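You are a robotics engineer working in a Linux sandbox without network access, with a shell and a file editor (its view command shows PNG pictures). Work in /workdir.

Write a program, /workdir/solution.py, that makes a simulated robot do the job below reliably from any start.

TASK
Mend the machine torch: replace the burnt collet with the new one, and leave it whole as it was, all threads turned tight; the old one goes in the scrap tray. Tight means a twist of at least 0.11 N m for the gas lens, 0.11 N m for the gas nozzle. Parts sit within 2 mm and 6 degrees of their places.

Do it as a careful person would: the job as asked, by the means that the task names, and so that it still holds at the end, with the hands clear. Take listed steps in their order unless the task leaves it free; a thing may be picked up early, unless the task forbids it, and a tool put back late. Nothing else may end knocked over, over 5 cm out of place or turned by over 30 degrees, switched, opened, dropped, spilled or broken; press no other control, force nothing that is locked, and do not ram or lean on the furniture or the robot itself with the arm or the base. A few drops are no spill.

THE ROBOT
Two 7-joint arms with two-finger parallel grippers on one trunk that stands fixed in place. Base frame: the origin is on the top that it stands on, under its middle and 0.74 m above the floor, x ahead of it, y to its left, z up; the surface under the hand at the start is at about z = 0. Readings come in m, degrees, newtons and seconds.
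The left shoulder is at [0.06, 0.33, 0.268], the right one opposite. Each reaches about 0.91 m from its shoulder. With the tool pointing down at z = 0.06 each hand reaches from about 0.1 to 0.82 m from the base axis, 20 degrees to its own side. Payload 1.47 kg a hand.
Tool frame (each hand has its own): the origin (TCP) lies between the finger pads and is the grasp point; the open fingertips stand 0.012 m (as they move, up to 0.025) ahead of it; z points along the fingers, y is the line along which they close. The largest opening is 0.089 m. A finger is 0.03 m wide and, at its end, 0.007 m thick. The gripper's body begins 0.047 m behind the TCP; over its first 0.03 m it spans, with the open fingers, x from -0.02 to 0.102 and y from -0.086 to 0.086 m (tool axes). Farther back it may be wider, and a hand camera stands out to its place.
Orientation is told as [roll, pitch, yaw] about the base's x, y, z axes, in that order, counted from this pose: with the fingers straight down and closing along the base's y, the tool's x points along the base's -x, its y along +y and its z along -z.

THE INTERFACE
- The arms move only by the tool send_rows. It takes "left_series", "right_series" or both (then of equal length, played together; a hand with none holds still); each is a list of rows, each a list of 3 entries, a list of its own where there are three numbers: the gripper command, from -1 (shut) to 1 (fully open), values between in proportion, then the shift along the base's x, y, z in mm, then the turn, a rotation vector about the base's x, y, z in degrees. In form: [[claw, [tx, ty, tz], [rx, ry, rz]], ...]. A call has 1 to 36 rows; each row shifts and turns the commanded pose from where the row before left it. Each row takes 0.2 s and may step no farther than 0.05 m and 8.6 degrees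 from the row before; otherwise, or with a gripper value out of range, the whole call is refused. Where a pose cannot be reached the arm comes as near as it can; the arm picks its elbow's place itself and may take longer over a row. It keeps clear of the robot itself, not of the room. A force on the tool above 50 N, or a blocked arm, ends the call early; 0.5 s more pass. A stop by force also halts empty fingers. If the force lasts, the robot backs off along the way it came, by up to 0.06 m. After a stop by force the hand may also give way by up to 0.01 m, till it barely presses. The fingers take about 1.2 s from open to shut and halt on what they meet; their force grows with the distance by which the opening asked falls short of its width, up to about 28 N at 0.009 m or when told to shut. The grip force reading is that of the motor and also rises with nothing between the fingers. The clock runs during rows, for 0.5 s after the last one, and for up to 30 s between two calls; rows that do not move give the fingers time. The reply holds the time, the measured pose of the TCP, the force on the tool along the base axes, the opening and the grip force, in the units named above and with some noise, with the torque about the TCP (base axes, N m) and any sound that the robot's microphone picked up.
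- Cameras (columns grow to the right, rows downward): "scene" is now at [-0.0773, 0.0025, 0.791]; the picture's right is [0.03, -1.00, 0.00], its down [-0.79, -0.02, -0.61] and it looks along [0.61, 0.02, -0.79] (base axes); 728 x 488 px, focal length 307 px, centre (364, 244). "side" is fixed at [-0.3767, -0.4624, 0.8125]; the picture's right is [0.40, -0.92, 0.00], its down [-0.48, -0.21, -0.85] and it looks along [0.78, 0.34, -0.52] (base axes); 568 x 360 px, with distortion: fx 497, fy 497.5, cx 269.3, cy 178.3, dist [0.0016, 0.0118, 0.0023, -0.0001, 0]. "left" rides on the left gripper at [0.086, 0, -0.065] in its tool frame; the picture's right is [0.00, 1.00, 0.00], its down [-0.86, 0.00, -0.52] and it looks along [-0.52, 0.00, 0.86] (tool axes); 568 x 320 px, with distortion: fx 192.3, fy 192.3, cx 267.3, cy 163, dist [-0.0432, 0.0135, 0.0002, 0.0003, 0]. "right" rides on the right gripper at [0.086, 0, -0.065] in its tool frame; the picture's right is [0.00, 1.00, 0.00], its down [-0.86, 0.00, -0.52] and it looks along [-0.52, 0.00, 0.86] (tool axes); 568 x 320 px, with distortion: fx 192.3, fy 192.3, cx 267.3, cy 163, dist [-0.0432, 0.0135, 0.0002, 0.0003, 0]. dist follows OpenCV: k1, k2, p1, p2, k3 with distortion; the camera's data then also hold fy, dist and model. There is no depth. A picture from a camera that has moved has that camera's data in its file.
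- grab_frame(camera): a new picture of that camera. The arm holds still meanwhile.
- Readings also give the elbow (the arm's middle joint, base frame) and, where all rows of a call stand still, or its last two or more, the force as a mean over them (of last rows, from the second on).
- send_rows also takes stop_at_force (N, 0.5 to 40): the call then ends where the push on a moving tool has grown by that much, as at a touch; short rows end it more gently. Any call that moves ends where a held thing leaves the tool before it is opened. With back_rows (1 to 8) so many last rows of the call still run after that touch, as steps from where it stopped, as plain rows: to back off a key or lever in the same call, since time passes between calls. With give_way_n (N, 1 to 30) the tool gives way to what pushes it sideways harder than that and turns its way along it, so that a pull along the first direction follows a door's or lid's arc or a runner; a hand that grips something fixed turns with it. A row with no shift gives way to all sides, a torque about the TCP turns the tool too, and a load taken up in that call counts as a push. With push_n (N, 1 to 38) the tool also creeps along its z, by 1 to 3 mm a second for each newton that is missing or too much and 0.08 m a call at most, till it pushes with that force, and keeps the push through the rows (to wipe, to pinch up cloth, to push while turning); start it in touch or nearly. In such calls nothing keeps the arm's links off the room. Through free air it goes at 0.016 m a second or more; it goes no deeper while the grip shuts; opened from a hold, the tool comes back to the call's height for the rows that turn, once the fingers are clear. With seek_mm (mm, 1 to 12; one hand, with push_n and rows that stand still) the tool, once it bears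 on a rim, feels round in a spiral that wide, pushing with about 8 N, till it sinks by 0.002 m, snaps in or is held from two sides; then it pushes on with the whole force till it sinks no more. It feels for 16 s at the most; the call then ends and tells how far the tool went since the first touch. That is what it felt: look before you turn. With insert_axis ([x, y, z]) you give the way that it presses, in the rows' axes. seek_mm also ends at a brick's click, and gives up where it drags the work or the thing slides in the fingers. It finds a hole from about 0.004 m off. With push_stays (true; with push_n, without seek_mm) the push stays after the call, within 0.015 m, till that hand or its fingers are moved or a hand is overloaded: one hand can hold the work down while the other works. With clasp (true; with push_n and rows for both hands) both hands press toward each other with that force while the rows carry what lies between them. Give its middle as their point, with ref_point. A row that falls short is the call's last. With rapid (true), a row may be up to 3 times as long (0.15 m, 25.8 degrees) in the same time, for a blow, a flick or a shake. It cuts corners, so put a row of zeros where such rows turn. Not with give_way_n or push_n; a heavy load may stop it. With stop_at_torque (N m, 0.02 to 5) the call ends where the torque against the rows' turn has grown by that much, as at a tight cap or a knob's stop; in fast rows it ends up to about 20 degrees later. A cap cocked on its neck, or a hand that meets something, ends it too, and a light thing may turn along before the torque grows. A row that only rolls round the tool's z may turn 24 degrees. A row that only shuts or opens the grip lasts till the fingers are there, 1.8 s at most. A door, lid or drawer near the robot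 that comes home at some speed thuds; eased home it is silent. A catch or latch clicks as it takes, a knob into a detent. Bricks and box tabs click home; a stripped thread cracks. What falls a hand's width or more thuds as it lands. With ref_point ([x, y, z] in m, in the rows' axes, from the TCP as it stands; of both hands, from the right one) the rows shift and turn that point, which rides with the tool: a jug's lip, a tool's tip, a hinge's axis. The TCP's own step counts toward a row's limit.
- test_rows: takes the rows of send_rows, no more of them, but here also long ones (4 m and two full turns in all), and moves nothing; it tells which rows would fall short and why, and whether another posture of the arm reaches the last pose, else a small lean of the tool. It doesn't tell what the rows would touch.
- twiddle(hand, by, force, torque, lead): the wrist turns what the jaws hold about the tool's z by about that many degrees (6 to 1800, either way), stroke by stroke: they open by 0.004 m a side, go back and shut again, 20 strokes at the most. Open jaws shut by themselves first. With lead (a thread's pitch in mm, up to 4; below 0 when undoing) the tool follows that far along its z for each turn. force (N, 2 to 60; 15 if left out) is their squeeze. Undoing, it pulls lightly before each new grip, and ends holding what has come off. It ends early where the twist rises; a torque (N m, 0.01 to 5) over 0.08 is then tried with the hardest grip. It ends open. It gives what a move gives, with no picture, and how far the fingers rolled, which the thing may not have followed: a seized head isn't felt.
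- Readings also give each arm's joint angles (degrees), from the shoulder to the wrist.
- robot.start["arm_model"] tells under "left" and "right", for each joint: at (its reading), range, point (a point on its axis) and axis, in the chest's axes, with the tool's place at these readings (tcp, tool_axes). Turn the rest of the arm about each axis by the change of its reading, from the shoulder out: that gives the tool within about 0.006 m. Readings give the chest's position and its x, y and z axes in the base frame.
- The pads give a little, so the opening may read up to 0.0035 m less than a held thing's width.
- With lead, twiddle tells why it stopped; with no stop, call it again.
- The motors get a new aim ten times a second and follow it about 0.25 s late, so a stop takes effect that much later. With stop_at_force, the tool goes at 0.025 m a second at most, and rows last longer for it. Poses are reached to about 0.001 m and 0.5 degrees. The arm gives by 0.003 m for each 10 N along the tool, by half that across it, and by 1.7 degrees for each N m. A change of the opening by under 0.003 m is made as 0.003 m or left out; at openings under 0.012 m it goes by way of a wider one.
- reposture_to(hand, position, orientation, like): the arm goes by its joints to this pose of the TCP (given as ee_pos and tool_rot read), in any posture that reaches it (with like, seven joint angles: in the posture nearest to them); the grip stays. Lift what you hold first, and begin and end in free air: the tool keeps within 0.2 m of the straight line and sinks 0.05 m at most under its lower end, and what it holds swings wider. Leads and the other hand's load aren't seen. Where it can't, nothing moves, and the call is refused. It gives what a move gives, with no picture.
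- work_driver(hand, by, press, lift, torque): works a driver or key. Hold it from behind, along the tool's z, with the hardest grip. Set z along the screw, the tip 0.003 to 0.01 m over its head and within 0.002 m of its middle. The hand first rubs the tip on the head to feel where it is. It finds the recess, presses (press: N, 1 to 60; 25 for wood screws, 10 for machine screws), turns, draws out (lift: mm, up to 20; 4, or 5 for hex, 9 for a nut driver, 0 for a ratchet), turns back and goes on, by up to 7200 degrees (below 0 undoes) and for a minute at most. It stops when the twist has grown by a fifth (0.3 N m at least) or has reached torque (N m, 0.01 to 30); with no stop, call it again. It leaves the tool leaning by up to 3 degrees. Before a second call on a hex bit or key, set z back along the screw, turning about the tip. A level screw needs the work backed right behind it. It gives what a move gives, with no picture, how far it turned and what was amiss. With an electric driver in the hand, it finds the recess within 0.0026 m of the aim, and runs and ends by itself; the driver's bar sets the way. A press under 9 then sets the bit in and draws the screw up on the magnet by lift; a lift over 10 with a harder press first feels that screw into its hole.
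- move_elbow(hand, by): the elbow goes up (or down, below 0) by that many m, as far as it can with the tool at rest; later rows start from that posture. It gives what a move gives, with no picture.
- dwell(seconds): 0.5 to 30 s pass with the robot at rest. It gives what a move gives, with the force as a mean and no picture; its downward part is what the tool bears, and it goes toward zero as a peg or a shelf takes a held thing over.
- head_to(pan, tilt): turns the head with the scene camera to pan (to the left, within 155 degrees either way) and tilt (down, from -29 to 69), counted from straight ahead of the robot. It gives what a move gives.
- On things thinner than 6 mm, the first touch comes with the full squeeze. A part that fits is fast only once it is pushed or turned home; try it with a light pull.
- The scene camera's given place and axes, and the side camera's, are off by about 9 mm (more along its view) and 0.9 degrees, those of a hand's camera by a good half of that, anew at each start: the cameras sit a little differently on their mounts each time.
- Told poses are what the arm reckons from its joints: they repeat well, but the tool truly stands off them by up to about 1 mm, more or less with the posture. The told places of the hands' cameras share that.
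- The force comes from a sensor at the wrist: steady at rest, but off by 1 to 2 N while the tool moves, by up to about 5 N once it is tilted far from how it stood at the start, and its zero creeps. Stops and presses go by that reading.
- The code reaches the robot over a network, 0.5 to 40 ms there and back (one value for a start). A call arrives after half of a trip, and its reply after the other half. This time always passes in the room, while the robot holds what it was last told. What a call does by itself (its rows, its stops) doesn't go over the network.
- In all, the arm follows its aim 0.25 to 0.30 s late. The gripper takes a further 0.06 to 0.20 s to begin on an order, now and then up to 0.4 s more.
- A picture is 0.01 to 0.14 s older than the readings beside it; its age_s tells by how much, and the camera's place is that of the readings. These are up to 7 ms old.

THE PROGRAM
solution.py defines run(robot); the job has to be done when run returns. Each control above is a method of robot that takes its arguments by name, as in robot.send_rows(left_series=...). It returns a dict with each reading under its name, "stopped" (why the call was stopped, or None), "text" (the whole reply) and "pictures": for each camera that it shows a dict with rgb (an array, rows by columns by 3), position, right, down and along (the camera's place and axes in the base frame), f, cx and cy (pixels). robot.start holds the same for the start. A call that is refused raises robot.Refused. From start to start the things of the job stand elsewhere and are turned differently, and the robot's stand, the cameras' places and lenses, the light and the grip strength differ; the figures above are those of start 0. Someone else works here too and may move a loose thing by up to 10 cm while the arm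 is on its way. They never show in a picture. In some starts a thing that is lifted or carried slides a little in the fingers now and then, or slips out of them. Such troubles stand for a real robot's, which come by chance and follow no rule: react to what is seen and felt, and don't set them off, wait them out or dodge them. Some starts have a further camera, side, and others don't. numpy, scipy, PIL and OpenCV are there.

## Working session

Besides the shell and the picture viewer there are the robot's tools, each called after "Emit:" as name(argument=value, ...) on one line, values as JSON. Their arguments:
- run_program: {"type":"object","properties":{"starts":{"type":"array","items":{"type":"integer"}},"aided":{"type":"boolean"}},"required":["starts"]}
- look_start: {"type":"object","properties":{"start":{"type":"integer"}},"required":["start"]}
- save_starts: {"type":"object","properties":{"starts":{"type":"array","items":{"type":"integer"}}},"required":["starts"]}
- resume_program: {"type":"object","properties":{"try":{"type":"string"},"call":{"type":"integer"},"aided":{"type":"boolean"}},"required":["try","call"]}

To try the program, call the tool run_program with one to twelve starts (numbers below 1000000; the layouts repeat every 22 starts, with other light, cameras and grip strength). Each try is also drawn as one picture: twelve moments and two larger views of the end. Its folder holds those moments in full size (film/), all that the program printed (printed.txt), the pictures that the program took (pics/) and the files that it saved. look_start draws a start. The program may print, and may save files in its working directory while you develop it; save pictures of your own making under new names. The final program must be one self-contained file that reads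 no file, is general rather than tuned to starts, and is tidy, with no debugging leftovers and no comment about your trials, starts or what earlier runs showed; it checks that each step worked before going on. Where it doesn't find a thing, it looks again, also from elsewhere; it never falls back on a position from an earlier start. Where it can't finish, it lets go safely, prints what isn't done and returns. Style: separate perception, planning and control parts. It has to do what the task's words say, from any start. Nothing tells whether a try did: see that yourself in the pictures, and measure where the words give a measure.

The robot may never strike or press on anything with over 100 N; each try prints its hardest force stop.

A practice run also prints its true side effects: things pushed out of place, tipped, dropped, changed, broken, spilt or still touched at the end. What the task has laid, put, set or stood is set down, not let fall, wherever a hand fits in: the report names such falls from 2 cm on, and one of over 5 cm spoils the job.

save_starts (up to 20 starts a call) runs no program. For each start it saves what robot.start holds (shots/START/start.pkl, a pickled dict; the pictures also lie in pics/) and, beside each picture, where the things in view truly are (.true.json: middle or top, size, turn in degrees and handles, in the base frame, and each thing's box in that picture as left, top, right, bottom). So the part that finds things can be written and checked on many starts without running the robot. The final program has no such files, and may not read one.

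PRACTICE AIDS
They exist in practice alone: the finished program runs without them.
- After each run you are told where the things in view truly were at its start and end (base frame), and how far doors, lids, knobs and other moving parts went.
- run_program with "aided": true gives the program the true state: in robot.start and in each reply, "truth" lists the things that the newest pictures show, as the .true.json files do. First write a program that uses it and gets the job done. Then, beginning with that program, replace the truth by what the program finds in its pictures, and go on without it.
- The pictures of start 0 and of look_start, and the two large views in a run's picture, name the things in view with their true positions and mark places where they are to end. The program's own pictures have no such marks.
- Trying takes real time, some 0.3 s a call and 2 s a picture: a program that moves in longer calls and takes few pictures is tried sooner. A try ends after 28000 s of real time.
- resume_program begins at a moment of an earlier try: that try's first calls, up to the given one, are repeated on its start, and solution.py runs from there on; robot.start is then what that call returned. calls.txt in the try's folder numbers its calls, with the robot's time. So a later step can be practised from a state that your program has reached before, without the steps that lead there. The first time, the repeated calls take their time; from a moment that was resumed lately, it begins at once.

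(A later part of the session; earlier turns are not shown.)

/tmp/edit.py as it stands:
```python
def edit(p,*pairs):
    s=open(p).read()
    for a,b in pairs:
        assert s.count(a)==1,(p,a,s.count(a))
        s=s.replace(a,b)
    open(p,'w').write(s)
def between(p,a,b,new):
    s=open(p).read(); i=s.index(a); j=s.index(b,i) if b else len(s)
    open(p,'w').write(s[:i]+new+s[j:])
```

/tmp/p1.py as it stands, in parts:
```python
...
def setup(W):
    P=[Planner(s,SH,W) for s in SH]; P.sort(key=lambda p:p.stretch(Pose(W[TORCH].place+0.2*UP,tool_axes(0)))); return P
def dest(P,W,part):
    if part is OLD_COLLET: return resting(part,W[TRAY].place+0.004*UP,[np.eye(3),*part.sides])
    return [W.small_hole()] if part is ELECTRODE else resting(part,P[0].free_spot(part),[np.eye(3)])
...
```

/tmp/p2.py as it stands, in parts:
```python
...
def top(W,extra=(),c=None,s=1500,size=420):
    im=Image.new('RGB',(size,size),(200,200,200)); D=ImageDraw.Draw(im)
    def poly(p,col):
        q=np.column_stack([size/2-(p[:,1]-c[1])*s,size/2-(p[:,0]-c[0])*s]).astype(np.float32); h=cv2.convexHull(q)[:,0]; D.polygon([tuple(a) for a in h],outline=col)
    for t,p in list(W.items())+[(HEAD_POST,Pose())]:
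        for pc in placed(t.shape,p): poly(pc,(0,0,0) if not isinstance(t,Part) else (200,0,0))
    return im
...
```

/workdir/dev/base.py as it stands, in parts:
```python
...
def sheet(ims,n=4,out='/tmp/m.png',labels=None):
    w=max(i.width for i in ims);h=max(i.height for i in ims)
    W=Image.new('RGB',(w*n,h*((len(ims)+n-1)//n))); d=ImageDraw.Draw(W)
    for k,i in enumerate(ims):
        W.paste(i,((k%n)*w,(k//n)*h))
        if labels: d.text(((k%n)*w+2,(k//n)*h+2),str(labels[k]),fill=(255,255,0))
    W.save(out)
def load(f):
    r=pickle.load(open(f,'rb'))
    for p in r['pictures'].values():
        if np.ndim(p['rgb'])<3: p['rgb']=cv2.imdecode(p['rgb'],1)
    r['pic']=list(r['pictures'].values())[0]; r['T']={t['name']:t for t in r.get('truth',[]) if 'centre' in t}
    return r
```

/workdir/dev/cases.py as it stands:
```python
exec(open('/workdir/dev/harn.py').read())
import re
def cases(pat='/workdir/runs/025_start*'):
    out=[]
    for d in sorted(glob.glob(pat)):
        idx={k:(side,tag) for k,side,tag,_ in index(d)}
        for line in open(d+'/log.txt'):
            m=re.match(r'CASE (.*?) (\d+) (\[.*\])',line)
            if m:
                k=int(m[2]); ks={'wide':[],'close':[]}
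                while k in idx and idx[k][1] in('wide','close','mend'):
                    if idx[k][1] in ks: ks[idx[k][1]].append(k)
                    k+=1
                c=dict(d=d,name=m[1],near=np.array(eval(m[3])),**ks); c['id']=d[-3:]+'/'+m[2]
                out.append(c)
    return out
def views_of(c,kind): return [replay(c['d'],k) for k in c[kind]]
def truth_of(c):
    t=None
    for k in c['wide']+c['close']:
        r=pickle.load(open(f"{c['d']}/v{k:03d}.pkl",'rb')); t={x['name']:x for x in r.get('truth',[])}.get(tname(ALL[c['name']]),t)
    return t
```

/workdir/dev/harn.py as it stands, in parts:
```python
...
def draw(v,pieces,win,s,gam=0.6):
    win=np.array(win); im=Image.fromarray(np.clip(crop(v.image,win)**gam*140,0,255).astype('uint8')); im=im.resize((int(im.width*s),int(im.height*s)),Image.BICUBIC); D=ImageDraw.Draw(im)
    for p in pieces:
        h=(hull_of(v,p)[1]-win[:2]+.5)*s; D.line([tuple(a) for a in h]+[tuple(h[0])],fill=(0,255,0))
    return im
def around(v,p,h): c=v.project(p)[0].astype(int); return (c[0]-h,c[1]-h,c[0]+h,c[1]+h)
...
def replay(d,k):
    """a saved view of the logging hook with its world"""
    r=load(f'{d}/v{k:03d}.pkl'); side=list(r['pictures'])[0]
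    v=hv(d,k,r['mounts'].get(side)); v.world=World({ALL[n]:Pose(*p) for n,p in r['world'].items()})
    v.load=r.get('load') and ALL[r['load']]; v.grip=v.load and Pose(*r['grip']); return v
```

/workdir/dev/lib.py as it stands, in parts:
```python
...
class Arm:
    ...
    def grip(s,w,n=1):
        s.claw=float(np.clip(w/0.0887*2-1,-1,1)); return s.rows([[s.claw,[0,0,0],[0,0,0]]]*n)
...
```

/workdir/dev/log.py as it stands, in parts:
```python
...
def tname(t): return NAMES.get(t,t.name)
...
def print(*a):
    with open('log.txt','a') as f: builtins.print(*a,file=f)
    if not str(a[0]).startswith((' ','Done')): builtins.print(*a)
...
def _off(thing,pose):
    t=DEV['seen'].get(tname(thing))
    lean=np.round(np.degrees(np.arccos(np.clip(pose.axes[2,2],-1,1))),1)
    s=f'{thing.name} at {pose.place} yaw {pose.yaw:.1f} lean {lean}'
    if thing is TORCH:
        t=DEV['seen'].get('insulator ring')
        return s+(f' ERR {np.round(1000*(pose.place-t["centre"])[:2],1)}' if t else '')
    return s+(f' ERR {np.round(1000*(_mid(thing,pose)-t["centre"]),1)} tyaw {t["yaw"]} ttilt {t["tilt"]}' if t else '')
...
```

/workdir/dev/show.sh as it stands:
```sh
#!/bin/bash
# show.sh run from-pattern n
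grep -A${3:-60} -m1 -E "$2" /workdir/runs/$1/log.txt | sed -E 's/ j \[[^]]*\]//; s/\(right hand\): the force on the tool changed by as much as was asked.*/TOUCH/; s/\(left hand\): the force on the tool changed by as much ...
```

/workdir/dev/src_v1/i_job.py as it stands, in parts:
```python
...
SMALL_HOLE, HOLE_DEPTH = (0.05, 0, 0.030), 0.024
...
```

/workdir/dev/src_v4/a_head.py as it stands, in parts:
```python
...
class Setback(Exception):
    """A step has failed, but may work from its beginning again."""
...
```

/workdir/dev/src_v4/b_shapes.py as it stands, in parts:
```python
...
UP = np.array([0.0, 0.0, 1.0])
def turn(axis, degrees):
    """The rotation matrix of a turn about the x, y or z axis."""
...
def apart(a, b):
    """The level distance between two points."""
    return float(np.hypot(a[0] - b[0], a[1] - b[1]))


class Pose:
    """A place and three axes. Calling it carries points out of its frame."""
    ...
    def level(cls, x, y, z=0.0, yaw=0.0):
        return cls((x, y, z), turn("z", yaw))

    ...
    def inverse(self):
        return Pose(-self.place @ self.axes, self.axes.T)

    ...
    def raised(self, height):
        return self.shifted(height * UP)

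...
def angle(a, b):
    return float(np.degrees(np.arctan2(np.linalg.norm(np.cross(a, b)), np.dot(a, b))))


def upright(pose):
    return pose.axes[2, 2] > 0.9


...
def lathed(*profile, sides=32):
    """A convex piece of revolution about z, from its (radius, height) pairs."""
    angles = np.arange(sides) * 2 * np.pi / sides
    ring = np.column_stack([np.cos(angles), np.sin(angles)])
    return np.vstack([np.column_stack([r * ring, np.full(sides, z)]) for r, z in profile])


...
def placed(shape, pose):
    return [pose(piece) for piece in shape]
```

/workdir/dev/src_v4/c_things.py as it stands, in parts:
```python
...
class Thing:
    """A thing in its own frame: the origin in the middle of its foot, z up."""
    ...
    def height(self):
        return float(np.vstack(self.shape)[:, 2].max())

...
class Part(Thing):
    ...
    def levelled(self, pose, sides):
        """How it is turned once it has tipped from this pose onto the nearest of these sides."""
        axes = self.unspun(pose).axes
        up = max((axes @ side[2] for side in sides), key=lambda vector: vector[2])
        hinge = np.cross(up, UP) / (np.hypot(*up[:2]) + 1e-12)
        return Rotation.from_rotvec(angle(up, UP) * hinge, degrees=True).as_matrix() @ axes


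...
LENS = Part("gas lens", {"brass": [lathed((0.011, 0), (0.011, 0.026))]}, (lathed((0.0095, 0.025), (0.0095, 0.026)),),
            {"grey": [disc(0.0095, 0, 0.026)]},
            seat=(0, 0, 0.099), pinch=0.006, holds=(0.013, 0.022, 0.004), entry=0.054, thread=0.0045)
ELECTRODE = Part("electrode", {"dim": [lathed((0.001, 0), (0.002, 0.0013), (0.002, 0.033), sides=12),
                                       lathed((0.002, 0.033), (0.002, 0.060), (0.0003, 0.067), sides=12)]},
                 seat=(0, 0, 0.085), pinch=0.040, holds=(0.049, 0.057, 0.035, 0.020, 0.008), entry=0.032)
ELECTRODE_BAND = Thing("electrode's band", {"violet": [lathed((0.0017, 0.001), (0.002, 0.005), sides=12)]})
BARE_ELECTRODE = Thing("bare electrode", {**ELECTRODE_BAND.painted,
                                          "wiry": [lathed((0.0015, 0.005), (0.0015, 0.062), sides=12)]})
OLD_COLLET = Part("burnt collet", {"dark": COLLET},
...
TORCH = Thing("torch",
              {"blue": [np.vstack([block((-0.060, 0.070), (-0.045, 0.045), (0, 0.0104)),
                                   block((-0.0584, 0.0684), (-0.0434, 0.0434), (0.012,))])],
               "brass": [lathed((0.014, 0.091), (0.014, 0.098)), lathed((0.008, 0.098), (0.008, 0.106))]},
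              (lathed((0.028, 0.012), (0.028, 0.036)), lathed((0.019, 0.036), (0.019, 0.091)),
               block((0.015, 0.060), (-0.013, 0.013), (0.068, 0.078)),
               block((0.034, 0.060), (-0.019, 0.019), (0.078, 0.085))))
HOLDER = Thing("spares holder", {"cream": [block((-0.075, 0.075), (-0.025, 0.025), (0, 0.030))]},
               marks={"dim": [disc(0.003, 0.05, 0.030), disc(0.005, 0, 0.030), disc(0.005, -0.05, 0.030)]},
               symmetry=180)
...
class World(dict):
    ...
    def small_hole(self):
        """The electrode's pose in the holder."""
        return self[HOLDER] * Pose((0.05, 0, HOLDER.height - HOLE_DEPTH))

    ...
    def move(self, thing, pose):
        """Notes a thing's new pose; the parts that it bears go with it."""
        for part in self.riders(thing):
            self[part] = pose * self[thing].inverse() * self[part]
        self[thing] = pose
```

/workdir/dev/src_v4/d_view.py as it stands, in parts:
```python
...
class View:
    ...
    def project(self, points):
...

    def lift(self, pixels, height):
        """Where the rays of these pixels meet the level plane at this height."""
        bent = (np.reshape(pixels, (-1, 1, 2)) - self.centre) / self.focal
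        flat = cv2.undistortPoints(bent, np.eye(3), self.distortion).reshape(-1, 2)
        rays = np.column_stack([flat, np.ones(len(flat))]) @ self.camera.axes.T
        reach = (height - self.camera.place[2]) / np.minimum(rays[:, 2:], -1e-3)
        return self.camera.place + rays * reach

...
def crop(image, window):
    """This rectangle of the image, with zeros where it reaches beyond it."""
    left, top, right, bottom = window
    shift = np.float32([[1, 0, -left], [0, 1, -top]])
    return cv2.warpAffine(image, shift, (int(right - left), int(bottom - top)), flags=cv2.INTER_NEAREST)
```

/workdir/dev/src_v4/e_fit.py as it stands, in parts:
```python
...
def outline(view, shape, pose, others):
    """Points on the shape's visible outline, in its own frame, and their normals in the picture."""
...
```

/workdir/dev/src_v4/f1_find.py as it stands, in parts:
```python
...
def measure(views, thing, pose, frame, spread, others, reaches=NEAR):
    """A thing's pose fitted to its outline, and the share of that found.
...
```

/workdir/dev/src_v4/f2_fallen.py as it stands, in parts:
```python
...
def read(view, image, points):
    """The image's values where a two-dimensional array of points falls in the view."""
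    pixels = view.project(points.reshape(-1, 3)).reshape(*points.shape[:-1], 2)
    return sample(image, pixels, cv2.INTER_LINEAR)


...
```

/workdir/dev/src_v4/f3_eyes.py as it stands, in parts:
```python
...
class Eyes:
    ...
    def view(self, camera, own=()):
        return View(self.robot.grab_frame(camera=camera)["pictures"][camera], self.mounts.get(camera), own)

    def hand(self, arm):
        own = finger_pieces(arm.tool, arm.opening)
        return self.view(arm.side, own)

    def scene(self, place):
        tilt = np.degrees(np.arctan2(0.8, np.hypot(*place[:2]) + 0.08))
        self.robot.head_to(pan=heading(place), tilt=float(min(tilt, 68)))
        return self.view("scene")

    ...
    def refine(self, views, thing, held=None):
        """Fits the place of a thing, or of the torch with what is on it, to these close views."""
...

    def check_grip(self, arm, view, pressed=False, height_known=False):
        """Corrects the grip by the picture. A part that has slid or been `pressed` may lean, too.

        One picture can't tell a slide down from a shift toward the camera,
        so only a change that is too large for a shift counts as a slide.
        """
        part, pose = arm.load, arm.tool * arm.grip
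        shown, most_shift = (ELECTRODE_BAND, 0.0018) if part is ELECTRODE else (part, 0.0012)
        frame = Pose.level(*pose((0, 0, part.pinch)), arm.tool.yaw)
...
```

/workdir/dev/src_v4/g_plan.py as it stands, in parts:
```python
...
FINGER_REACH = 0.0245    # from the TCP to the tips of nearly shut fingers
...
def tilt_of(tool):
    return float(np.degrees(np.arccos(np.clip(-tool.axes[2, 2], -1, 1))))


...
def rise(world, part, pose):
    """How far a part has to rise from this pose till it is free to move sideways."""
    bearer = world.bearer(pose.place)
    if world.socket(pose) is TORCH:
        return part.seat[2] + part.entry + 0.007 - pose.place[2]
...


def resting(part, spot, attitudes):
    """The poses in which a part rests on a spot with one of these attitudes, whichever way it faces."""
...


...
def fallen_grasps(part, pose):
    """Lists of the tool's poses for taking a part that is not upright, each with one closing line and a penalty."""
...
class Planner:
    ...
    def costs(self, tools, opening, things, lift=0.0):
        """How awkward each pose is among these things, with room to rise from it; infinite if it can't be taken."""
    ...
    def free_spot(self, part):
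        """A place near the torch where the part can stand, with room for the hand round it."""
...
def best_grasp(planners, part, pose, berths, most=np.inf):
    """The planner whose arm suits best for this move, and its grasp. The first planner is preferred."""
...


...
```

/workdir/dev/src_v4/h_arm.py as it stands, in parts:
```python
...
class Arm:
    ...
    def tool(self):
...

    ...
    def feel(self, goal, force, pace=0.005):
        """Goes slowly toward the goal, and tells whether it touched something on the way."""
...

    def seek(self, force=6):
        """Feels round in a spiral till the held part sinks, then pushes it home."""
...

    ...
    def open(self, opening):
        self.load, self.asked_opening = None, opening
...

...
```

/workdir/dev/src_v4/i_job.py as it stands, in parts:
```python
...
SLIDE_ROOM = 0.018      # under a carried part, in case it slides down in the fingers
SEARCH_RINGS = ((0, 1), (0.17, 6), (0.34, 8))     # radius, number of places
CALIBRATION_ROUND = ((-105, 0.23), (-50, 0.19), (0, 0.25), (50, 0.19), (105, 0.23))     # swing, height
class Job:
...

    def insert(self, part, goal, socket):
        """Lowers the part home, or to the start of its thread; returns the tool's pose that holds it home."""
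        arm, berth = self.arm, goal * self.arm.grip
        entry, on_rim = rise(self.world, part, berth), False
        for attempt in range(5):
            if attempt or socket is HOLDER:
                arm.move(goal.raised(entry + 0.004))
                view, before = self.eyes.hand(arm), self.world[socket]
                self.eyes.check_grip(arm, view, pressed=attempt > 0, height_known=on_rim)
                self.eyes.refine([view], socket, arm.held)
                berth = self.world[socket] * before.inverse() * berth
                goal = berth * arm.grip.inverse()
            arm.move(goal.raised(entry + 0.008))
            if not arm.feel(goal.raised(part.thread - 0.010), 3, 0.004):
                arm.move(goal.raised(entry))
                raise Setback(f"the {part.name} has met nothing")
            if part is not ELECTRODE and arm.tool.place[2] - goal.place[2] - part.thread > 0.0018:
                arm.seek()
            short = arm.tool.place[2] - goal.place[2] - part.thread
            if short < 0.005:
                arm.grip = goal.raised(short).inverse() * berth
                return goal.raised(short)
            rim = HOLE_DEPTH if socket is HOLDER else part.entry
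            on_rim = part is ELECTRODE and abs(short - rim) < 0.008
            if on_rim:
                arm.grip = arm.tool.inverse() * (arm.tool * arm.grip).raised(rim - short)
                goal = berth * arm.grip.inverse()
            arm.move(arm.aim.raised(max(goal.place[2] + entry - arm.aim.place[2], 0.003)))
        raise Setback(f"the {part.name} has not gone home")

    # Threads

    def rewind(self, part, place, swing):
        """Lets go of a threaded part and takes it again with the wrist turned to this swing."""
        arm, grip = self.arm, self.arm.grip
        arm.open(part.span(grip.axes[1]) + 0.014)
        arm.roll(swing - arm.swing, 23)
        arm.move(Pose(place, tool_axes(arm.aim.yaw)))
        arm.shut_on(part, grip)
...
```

```bash
cd /workdir && cat > /tmp/ed1.py <<'E'
exec(open('/workdir/dev/edit.py').read())
edit('src/d_view.py',
('''    def lift(self, pixels, height):
        """Where the rays of these pixels meet the level plane at this height."""
        bent = (np.reshape(pixels, (-1, 1, 2)) - self.centre) / self.focal
        flat = cv2.undistortPoints(bent, np.eye(3), self.distortion).reshape(-1, 2)
        rays = np.column_stack([flat, np.ones(len(flat))]) @ self.camera.axes.T
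''','''    def rays(self, pixels):
        bent = (np.reshape(pixels, (-1, 1, 2)) - self.centre) / self.focal
        flat = cv2.undistortPoints(bent, np.eye(3), self.distortion).reshape(-1, 2)
        return np.column_stack([flat, np.ones(len(flat))]) @ self.camera.axes.T

    def lift(self, pixels, height):
        """Where the rays of these pixels meet the level plane at this height."""
        rays = self.rays(pixels)
'''))
edit('src/c_things.py',
('''ELECTRODE_BAND = Thing("electrode's band", {"violet": [lathed((0.0017, 0.001), (0.002, 0.005), sides=12)]})
BARE_ELECTRODE = Thing("bare electrode", {**ELECTRODE_BAND.painted,
''','''BAND = (0, 0, 0.003)    # the middle of the violet band at the electrode's foot
BARE_ELECTRODE = Thing("bare electrode", {"violet": [lathed((0.0017, 0.001), (0.002, 0.005), sides=12)],
'''))
edit('src/b_shapes.py',
('''def upright(pose):''','''def swung(a, b):
    """The rotation matrix of the least turn that takes direction a to b."""
    hinge = np.cross(a, b)
    return Rotation.from_rotvec(angle(a, b) * hinge / (np.linalg.norm(hinge) + 1e-18), degrees=True).as_matrix()


def upright(pose):'''))
edit('src/c_things.py',
('''        up = max((axes @ side[2] for side in sides), key=lambda vector: vector[2])
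        hinge = np.cross(up, UP) / (np.hypot(*up[:2]) + 1e-12)
        return Rotation.from_rotvec(angle(up, UP) * hinge, degrees=True).as_matrix() @ axes
''','''        return swung(max((axes @ side[2] for side in sides), key=lambda vector: vector[2]), UP) @ axes
'''))
s=open('src/f1_find.py').read().rstrip('\n')+'''


def band_ray(view, expected):
    """The direction in which the held electrode's violet band is seen near this place; None if it isn't."""
    column, row = view.project(expected)[0].astype(int)
    window = (column - 12, row - 24, column + 13, row + 25)
    red, green, blue = cv2.split(cv2.GaussianBlur(crop(view.image, window), (0, 0), 1.0))
    violet = np.maximum(blue - green - 2 * np.maximum(green - red, 0), 0)   # nought on the blue plate
    violet = cv2.morphologyEx(violet, cv2.MORPH_TOPHAT, np.ones((1, 15), np.uint8))
    rows, columns = np.indices(violet.shape)
    nearness = np.exp(-((rows - 24) / 24) ** 2 - ((columns - 12) / 6) ** 2)
    peak = np.unravel_index(np.argmax(violet * nearness), violet.shape)
    if violet[peak] * nearness[peak] < 0.04:
        return None
    weights = np.maximum(violet - 0.4 * violet[peak], 0) * (np.hypot(rows - peak[0], columns - peak[1]) < 5)
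    return view.rays(np.add(window[:2], [np.average(index, weights=weights) for index in (columns, rows)]))[0]


def onto_ray(view, ray, frame, spread):
    """The likeliest shift, along the frame's axes and with this spread on each, that puts its origin on the ray."""
    start, way = frame.inverse()(view.camera.place) / spread, ray @ frame.axes / spread
    return spread * (start - way * (start @ way) / (way @ way))


'''
open('src/f1_find.py','w').write(s)
between('src/f3_eyes.py','    def check_grip(',None,'''    def check_grip(self, arm, view, pressed=False):
        """Corrects the grip by the picture. A part that has been `pressed` on something may lean.

        One picture can't tell a slide down from a shift toward the camera,
        so only a change that is too large for a shift counts as a slide.
        """
        pose = arm.tool * arm.grip
        found = (electrode_in_hand(view, pose, arm.tool, pressed) if arm.load is ELECTRODE
                 else part_in_hand(view, arm.load, pose, arm.tool, pressed, self.world))
        arm.grip = arm.tool.inverse() * found


''')
s=open('src/f1_find.py').read()+'''def electrode_in_hand(view, pose, tool, pressed):
    """The held electrode's pose, by its band. When it is pressed, it tips about the fingertips."""
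    frame = Pose.level(*pose(BAND), tool.yaw)
    ray = band_ray(view, frame.place)
    if ray is None:
        return pose
    shift, slide = (onto_ray(view, ray, frame, np.array(spread)) for spread in ((4, 3, 1), (1, 8, 12)))
    if pressed:
        pivot = pose((0, 0, pose.inverse()(tool((0, 0, FINGER_REACH)))[2]))
        return Pose(pivot, swung(frame.place - pivot, frame(shift) - pivot)) * pose.shifted(-pivot)
    return pose.shifted(frame.axes @ (slide if abs(shift[0]) > 0.0018 and slide[2] < 0 else shift))


def part_in_hand(view, part, pose, tool, pressed, others):
    """The pose of any other held part, by its outline."""
    frame = Pose.level(*pose((0, 0, part.pinch)), tool.yaw)
    ahead, _, above = (view.camera.place - pose(part.middle)) @ frame.axes
    slope = ahead / max(above, 0.01)    # the shift that looks like a unit of slide

    def fit(start, shift=0.0, slide=0.0, lean=0.0):
        fitted, share = measure([view], part, start, frame, (shift, 0.0007, slide, 0, lean, 0), others, (4, 2, 1.5))
        return (fitted, share) if share > 0.35 else (pose, 0.0)

    slid, share = pose, 0.0
    if slope > 0.35:
        slid, share = max((fit(pose.raised(-slide), slide=0.005) for slide in (0, 0.005, 0.010, 0.015)),
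                          key=lambda result: result[1] + 4 * (result[0].place[2] - pose.place[2]))
    shift, lean = slope * (pose.place[2] - slid.place[2]), 0.0 if part.thread else 3.0
    shifted, rival = fit(pose.shifted(shift * frame.axes[:, 0]), shift=0.001, lean=lean * pressed)
    if slope < 2 and (shift < 0.0012 or rival > share + 0.15):
        return shifted
    return fit(slid, slide=0.002, lean=lean)[0] if lean else slid


'''
open('src/f1_find.py','w').write(s)
E
python3 /tmp/ed1.py; cat > /tmp/e5.py <<'E'
exec(open('/workdir/dev/harn.py').read())
out=pickle.load(open('/workdir/dev/eviews.pkl','rb'))
res=[]
for d,k,tag in out:
    v=replay(d,k); pose=v.tool*v.grip; T=v.r['T']; t=T.get(tname(ELECTRODE))
    if t is None or (k>37 and '026_start505' in d): continue
    X=v.tool.axes[:,0]*(1,1,0); X/=np.linalg.norm(X); Y=np.cross(UP,X)
    true=np.array(t['centre']); pressed=t['tilt']>1 and '505' in d
    est=electrode_in_hand(v,pose,v.tool,pressed)
    nxt=replay(d,k+1).world if os.path.exists(f'{d}/v{k+1:03d}.pkl') else v.world
    overtorch=apart(true,v.world[TORCH].place)<0.02
    if overtorch:
        tr=T.get('insulator ring'); ref=(nxt[TORCH].place-tr['centre'])*(1,1,0) if tr else np.zeros(3)*np.nan
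    else:
        h=T['spares holder']; th=Pose.level(*h['centre'][:2],0,h['yaw'])
        th=min([th((0.05,0,0.006)),th((-0.05,0,0.006))],key=lambda p:apart(p,true))
        ref=nxt.small_hole().place-th
    f=lambda e:np.round(1000*np.array([e@X,e@Y,e[2]]),1)
    e=f(est((0,0,0.0335))-true-ref); o=f(pose((0,0,0.0335))-true-ref)
    if np.abs(e).max()>1 or pressed: print(d[-12:],k,tag[:6],'T' if overtorch else 'H','tilt',t['tilt'],'lean %.1f'%angle(est.axes[:,2],UP),'new',e,'before',o)
    if t['tilt']<=1: res.append((overtorch,tag=='insert',*e,*o))
res=np.array(res,float)
for o,i in ((0,0),(0,1),(1,0)):
    r=res[(res[:,0]==o)&(res[:,1]==i)][:,2:]; print(o,i,len(r),np.nanmean(r,0).round(2),np.nanstd(r,0).round(2))
E
python3 /tmp/e5.py
```

```text
022_start398 18 carry H tilt 0 lean 0.2 new [ 1.2 -0.   0.8] before [0.8 0.2 0.8]
022_start399 33 carry T tilt 0 lean 0.3 new [-1.1 -0.5 -0.4] before [-1.5 -0.8 -0.4]
022_start402 18 carry H tilt 0 lean 0.2 new [ 1.5 -0.1  2.2] before [ 1.1 -0.2  2.2]
022_start402 19 insert H tilt 1 lean 0.1 new [0.9 0.2 2. ] before [1.2 0.2 2. ]
022_start412 35 carry T tilt 0 lean 0.3 new [ 1.2 -0.2  1.2] before [ 0.1 -0.1  1.3]
022_start413 19 insert H tilt 1 lean 0.1 new [-6.1  0.4 -9.2] before [ 1.3 -0.1 -9.5]
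024_start500 18 carry H tilt 0 lean 0.1 new [0.2 1.1 0.6] before [0.9 1.5 0.6]
024_start502 18 carry H tilt 1 lean 0.0 new [-1.1 -0.2  0.9] before [-0.6  1.   0.9]
024_start505 24 carry H tilt 0 lean 0.1 new [ 1.1 -0.1  1.4] before [1.  0.3 1.4]
024_start505 25 insert H tilt 0 lean 0.2 new [ 0.7 -0.2  1.9] before [ 1.3 -0.5  1.9]
026_start503 50 insert H tilt 0 lean 0.1 new [-1.6  0.2 -2.8] before [-0.9  0.5 -2.8]
026_start503 51 insert H tilt 0 lean 0.1 new [-1.6 -0.  -2. ] before [-1.6 -0.2  1.2]
026_start505 20 insert H tilt 2 lean 4.9 new [1.9 0.5 0.4] before [2.5 0.5 0.4]
026_start505 21 insert H tilt 3 lean 6.0 new [ 1.7 -0.1 -0.1] before [ 2.4 -0.1 -0.1]
026_start505 22 insert H tilt 5 lean 6.9 new [1.7 0.2 0.2] before [2.4 0.2 0.2]
026_start505 23 insert H tilt 6 lean 8.9 new [1.4 0.5 0.4] before [2.4 0.5 0.3]
026_start505 24 carry H tilt 8 lean 9.8 new [1.5 0.3 0.8] before [2.5 0.3 0.7]
026_start505 25 insert H tilt 8 lean 10.6 new [1.7 0.2 0.5] before [2.8 0.2 0.4]
026_start505 27 insert H tilt 10 lean 0.1 new [2.7 0.3 0.6] before [2.7 0.3 0.6]
026_start505 37 insert H tilt 17 lean 0.1 new [4.8 0.3 1.5] before [4.8 0.3 1.5]
0 0 24 [0.25 0.1  0.56 0.25 0.06 0.56] [0.58 0.36 0.49 0.54 0.48 0.49]
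0 1 25 [-0.1   0.16 -0.2   0.48  0.12 -0.1 ] [1.39 0.32 2.07 0.83 0.38 2.1 ]
1 0 21 [-0.19 -0.04 -0.04 -0.07 -0.08 -0.04] [0.58 0.34 0.53 0.58 0.44 0.54]
```

```bash
cd /workdir && cat > /tmp/ed2.py <<'E'
exec(open('/workdir/dev/edit.py').read())
between('src/i_job.py','    def insert(','    # Threads','''    def insert(self, part, goal, socket):
        """Lowers the part home, or to the start of its thread; returns the tool's pose that holds it home."""
        arm, berth = self.arm, goal * self.arm.grip
        entry, rim = rise(self.world, part, berth), HOLE_DEPTH if socket is HOLDER else part.entry
        for attempt, aside in enumerate(INSERTION_OFFSETS):
            if attempt or socket is HOLDER:
                arm.move(goal.raised(entry + 0.010))
                view, before = self.eyes.hand(arm), self.world[socket]
                self.eyes.check_grip(arm, view, pressed=attempt > 0)
                self.eyes.refine([view], socket, arm.held)
                berth = self.world[socket] * before.inverse() * berth
                goal = (berth * arm.grip.inverse()).shifted(turn("z", goal.yaw) @ (aside, 0, 0))
            arm.move(goal.raised(entry + 0.006))
            on_rim = part is ELECTRODE and arm.feel(goal.raised(rim - 0.005), 2, 0.001)   # a harder touch tips it
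            if not on_rim and not arm.feel(goal.raised(part.thread - 0.010), 3, 0.004):
                arm.move(goal.raised(entry))
                raise Setback(f"the {part.name} has met nothing")
            if part is not ELECTRODE and arm.tool.place[2] - goal.place[2] - part.thread > 0.0018:
                arm.seek()
            short = arm.tool.place[2] - goal.place[2] - part.thread
            if short < 0.005:
                arm.grip = goal.raised(short).inverse() * berth
                return goal.raised(short)
            if on_rim:
                arm.grip = arm.tool.inverse() * (arm.tool * arm.grip).raised(rim - short)
                goal = berth * arm.grip.inverse()
            arm.move(arm.aim.raised(max(goal.place[2] + entry - arm.aim.place[2], 0.003)))
        raise Setback(f"the {part.name} has not gone home")

''')
edit('src/i_job.py',('SEARCH_RINGS =','INSERTION_OFFSETS = (0, 0, 0.0012, -0.0012, 0)     # toward the camera, which is what it judges worst\nSEARCH_RINGS ='))
E
python3 /tmp/ed2.py; dev/show.sh 026_start500 "DROP gas lens" 40 200; cat /tmp/p1.py; cat /tmp/p2.py
```

```text
DROP gas lens [0.5709 0.0752 0.1722]
      r go 3 t 238.8 p [0.5707, 0.0754, 0.1582] e [0.1 0.1 0.7] r [0.0, -0.2, -164.8] F [0.5, -0.1, 0.7] Tz 0.0 w 0.0344 heard: thud
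      r go 1 t 240.2 p [0.5705, 0.0753, 0.1577] e [-0.1  0.   0.2] r [0.0, -0.2, -164.8] F [0.3, -0.3, 0.3] Tz 0.0 w 0.0 
Trying again, since the gas lens has left the fingers.
      r free_hand/open 1 t 241.4 p [0.5703, 0.0754, 0.1576] e [-0.3  0.1  0.1] r [0.0, -0.2, -164.8] F [0.1, -0.3, 0.4] Tz 0.0 w 0.012 
      r go 3 t 242.5 p [0.5707, 0.0752, 0.2082] e [ 0.1 -0.1  0.7] r [0.0, -0.2, -164.8] F [0.0, -0.4, 0.4] Tz 0.01 w 0.012 
      r go 14 t 245.9 p [0.6203, -0.0009, 0.23] e [-0.4 -0.3 -0. ] r [-0.2, -0.1, 123.4] F [0.2, -0.2, 0.3] Tz 0.0 w 0.012 
   v015 right look_at
      r go 17 t 250.0 p [0.5835, 0.085, 0.2298] e [ 0.5 -0.2 -0.2] r [-0.1, 0.0, -141.5] F [0.5, -0.3, 0.3] Tz 0.0 w 0.012 
   v016 right look_at
      r go 17 t 254.0 p [0.508, 0.1414, 0.2298] e [ 0.1  0.  -0.2] r [0.2, -0.1, -46.4] F [0.5, -0.8, 0.1] Tz 0.0 w 0.012 
   v017 right look_at
      r go 29 t 260.6 p [0.5434, 0.0556, 0.1261] e [ 0.2 -0.3  0.5] r [0.0, 0.2, 125.2] F [0.4, -0.1, 0.5] Tz 0.0 w 0.012 
   v018 right look_at
      r go 17 t 264.6 p [0.5465, 0.0835, 0.1255] e [-0.1 -0.2 -0.1] r [0.1, -0.2, -139.5] F [0.3, -0.4, 0.3] Tz 0.0 w 0.012 
   v019 right look_at
      r go 17 t 268.6 p [0.5183, 0.0844, 0.1257] e [-0.3 -0.4  0.1] r [0.1, 0.0, -44.6] F [0.5, -0.3, 0.2] Tz 0.0 w 0.012 
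   v020 right look_at
   * find_part True gas lens at [0.532  0.0717 0.0262] yaw -128.5 lean 179.4 ERR [-0.1 -0.2  0.2] tyaw -162.0 ttilt 180 cpu 17.1
Stopped, since no hand can take the gas lens where it has to go.
      r go 3 t 299.1 p [0.5184, 0.0843, 0.176] e [-0.2 -0.5  0.4] r [0.1, 0.0, -44.6] F [0.3, -0.2, 0.2] Tz 0.0 w 0.012 
      r go 26 t 304.9 p [0.1991, -0.6291, 0.4185] e [-0.4  0.   0.4] r [0.1, 0.1, -154.8] F [0.6, 0.0, 0.3] Tz 0.01 w 0.012 
Not done: unscrew the gas lens.
Not done: pull the electrode out.
Not done: put the burnt collet in the scrap tray.
Not done: fit the new collet.
Not done: fit the electrode.
Not done: screw the gas lens on.
Not done: screw the gas nozzle on.
Not done: fit the wire guide.
exec(open('/workdir/dev/harn.py').read())
from multiprocessing import Pool
SH={'left':np.array([0.06,0.33,0.268]),'right':np.array([0.06,-0.33,0.268])}
def setup(W):
    P=[Planner(s,SH,W) for s in SH]; P.sort(key=lambda p:p.stretch(Pose(W[TORCH].place+0.2*UP,tool_axes(0)))); return P
def dest(P,W,part):
    if part is OLD_COLLET: return resting(part,W[TRAY].place+0.004*UP,[np.eye(3),*part.sides])
    return [W.small_hole()] if part is ELECTRODE else resting(part,P[0].free_spot(part),[np.eye(3)])
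def plan(W,part):
    P=setup(W); t0=time.time(); txt=''; ok=False
    for _ in range(3):
        pose=W[part]; b=dest(P,W,part); stop=stopover(P,part,pose,b)
        pl,g=best_grasp(P,part,pose,[stop] if stop else b)
        if g.tool is None: txt+=' NONE'; break
        c,goal=pl.placing(part,grip_on(part,pose,g.tool),[stop] if stop else b)
        txt+=f" | {pl.side[0]}{'*' if pl is not P[0] else ''} {'stop' if stop else 'dest'} cost {g.cost:.0f} tilt {tilt_of(g.tool):.0f}>{tilt_of(goal):.0f} open {1000*g.opening:.0f} tips {1000*tips_height(g.tool):.1f}"
        if not stop: ok=True; break
        W[part]=stop
    return ok,txt+' %.1fs'%(time.time()-t0)
def one(w):
    id,d,name,ww=w; W=World({ALL[n]:Pose(*p) for n,p in ww.items()}); part=ALL[name]
    head=f'{id} {name} {W[part].place} lean {angle(W[part].axes[:,2],UP):.0f} in {W.bearer(W[part].place) and W.bearer(W[part].place).name}'
    return head+plan(W,part)[1]
if __name__=='__main__' and 'lib' not in globals():
  with Pool(2) as p:
    for t in p.imap(one,pickle.load(open('/workdir/dev/fallen_worlds.pkl','rb'))): print(t,flush=True)
lib=1
exec(open('/tmp/p1.py').read())
def top(W,extra=(),c=None,s=1500,size=420):
    im=Image.new('RGB',(size,size),(200,200,200)); D=ImageDraw.Draw(im)
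    def poly(p,col):
        q=np.column_stack([size/2-(p[:,1]-c[1])*s,size/2-(p[:,0]-c[0])*s]).astype(np.float32); h=cv2.convexHull(q)[:,0]; D.polygon([tuple(a) for a in h],outline=col)
    for t,p in list(W.items())+[(HEAD_POST,Pose())]:
        for pc in placed(t.shape,p): poly(pc,(0,0,0) if not isinstance(t,Part) else (200,0,0))
    return im
if __name__=='__main__' and 'lib2' not in globals():
  ims=[]
  for id,d,name,ww in pickle.load(open('/workdir/dev/fallen_worlds.pkl','rb')):
    if id in('521/49','522/63','530/58','529/30','528/30','525/16'):
        W=World({ALL[n]:Pose(*p) for n,p in ww.items()}); ims.append(top(W,c=W[ALL[name]].place))
  sheet(ims,3)
```

```bash
cd /workdir && cp /tmp/p1.py /tmp/p2.py /tmp/p3.py /tmp/t3.py dev/ 2>/dev/null; cat > /tmp/p4.py <<'E'
lib2=1
exec(open('/tmp/p2.py').read())
v=replay('/workdir/runs/026_start500',20); W=v.world
print({t.name:p.place for t,p in W.items()})
part=LENS
W[part]=Pose((0.532,0.0717,0.0262),turn('z',-128.5)@turn('y',179.4))
sheet([top(W,c=W[part].place,s=800),draw(v,placed(LENS.shape,W[LENS]),around(v,W[LENS].place,70),3)],2)
P=setup(W); pose=W[part]
b=dest(P,W,part)
print(best_grasp(P,part,pose,b)[1].cost)
att=[part.levelled(pose,[s]) for s in part.sides]
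spot=P[0].free_spot(part); print(spot)
for o in resting(part,spot,att):
    print(round(o.yaw),o.axes[:,2],best_grasp(P,part,o,b)[1].cost,best_grasp(P,part,pose,[o])[1].cost)
pl=P[0]; n=0
for pen,tools in fallen_grasps(part,pose):
    c=pl.costs(tools,0.022+0.02,{**W,part:pose},0.015); n+=np.isfinite(c).sum()
    if np.isfinite(c).any(): print(pen,[(round(tilt_of(t)),round(t.yaw),round(x)) for t,x in zip(tools,c) if np.isfinite(x)])
print(n)
E
python3 /tmp/p4.py | head -70
```

```text
{'torch': array([ 0.6501, -0.0252,  0.    ]), 'burnt collet': array([ 0.6501, -0.0252,  0.086 ]), 'electrode': array([ 0.6501, -0.0252,  0.085 ]), 'leaflet': array([ 0.6968,  0.2899, -0.    ]), 'scrap tray': array([ 0.4592,  0.0736, -0.    ]), 'spares holder': array([ 0.46  , -0.0199,  0.    ]), 'slotted block': array([ 0.4491, -0.1745, -0.    ]), 'new collet': array([0.78  , 0.1219, 0.    ]), 'wire guide': array([ 0.6493, -0.1449,  0.    ]), 'gas nozzle': array([ 0.5492, -0.1444,  0.    ])}
inf
[0.5708 0.0754 0.    ]
159 [-0.6225 -0.7826  0.    ] 62.34611197344687 inf
-171 [-0.1478 -0.989   0.    ] 47.544487423683776 inf
-141 [ 0.3665 -0.9304  0.    ] inf inf
-111 [ 0.7826 -0.6225  0.    ] inf inf
-81 [ 0.989  -0.1478  0.    ] inf inf
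-51 [0.9304 0.3665 0.    ] 45.42742868270401 inf
-21 [0.6225 0.7826 0.    ] inf 87.74304168421813
9 [0.1478 0.989  0.    ] inf 53.30775718890087
39 [-0.3665  0.9304  0.    ] inf inf
69 [-0.7826  0.6225  0.    ] 64.92924208350232 inf
99 [-0.989   0.1478  0.    ] inf inf
129 [-0.9304 -0.3665  0.    ] inf 44.865345574457756
1.004112184846647 [(1, -8, 7)]
3.004112184846647 [(1, -8, 6), (20, -9, 10)]
0.0013707282822156986 [(0, 81, 6)]
1.0013707282822157 [(0, 81, 7), (20, 81, 8)]
1.0013707282822157 [(0, 81, 6)]
2.0013707282822155 [(0, 81, 6), (20, 81, 8)]
3.0013707282822155 [(0, 81, 6), (20, 81, 8)]
3.0013707282822155 [(0, 81, 5), (20, 81, 9)]
4.004112184846647 [(1, -8, 6), (20, -9, 10), (20, -8, 9)]
6.004112184846647 [(1, -8, 5), (20, -9, 9), (20, -8, 9)]
3.0013707282822155 [(0, 81, 6), (20, 81, 8)]
4.0013707282822155 [(0, 81, 7), (20, 81, 8)]
4.0013707282822155 [(0, 81, 5)]
5.0013707282822155 [(0, 81, 6), (20, 81, 8)]
6.0013707282822155 [(0, 81, 6), (20, 81, 8)]
6.0013707282822155 [(0, 81, 5), (20, 81, 9)]
21.0 [(0, 52, 6)]
23.0 [(0, 52, 6), (20, 52, 9)]
21.004112184846647 [(1, -8, 5), (20, -9, 9), (20, -8, 9)]
22.004112184846647 [(1, -8, 6)]
23.004112184846647 [(1, -8, 5), (20, -9, 8), (20, -8, 8), (35, -8, 14)]
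23.004112184846647 [(20, -9, 9)]
23.004112184846647 [(20, -68, 9)]
20.001370728282215 [(0, 81, 6), (20, 81, 8)]
21.001370728282215 [(0, 81, 7), (20, 81, 8)]
21.001370728282215 [(0, 81, 5)]
22.001370728282215 [(0, 81, 5), (20, 81, 8)]
23.001370728282215 [(0, 81, 7), (20, 81, 8)]
23.001370728282215 [(0, 81, 5), (20, 81, 9)]
54
```

View /tmp/m.png

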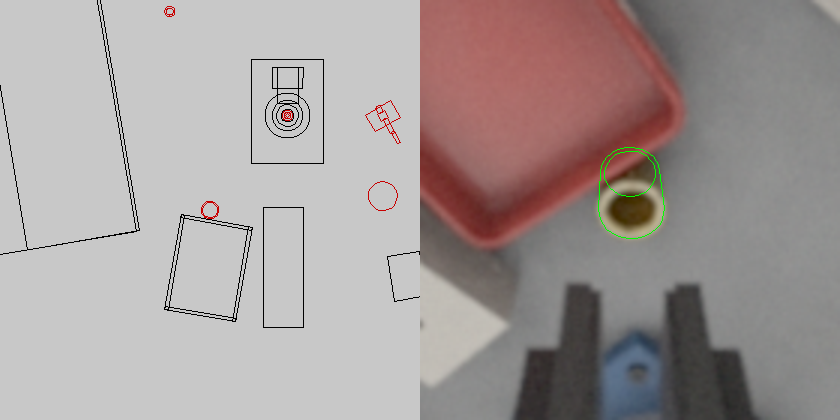

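```bash
cd /workdir && python3 - <<'E'
from PIL import Image
import glob
fs=[sorted(glob.glob(f'shots/{s}/pics/*scene.png'))[0] for s in (0,2,15,17)]
W=Image.new('RGB',(1456,976))
for k,f in enumerate(fs): W.paste(Image.open(f).convert('RGB').resize((728,488)),(728*(k%2),488*(k//2)))
W.save('/tmp/m.png')
E
```

```text
(no output)
```

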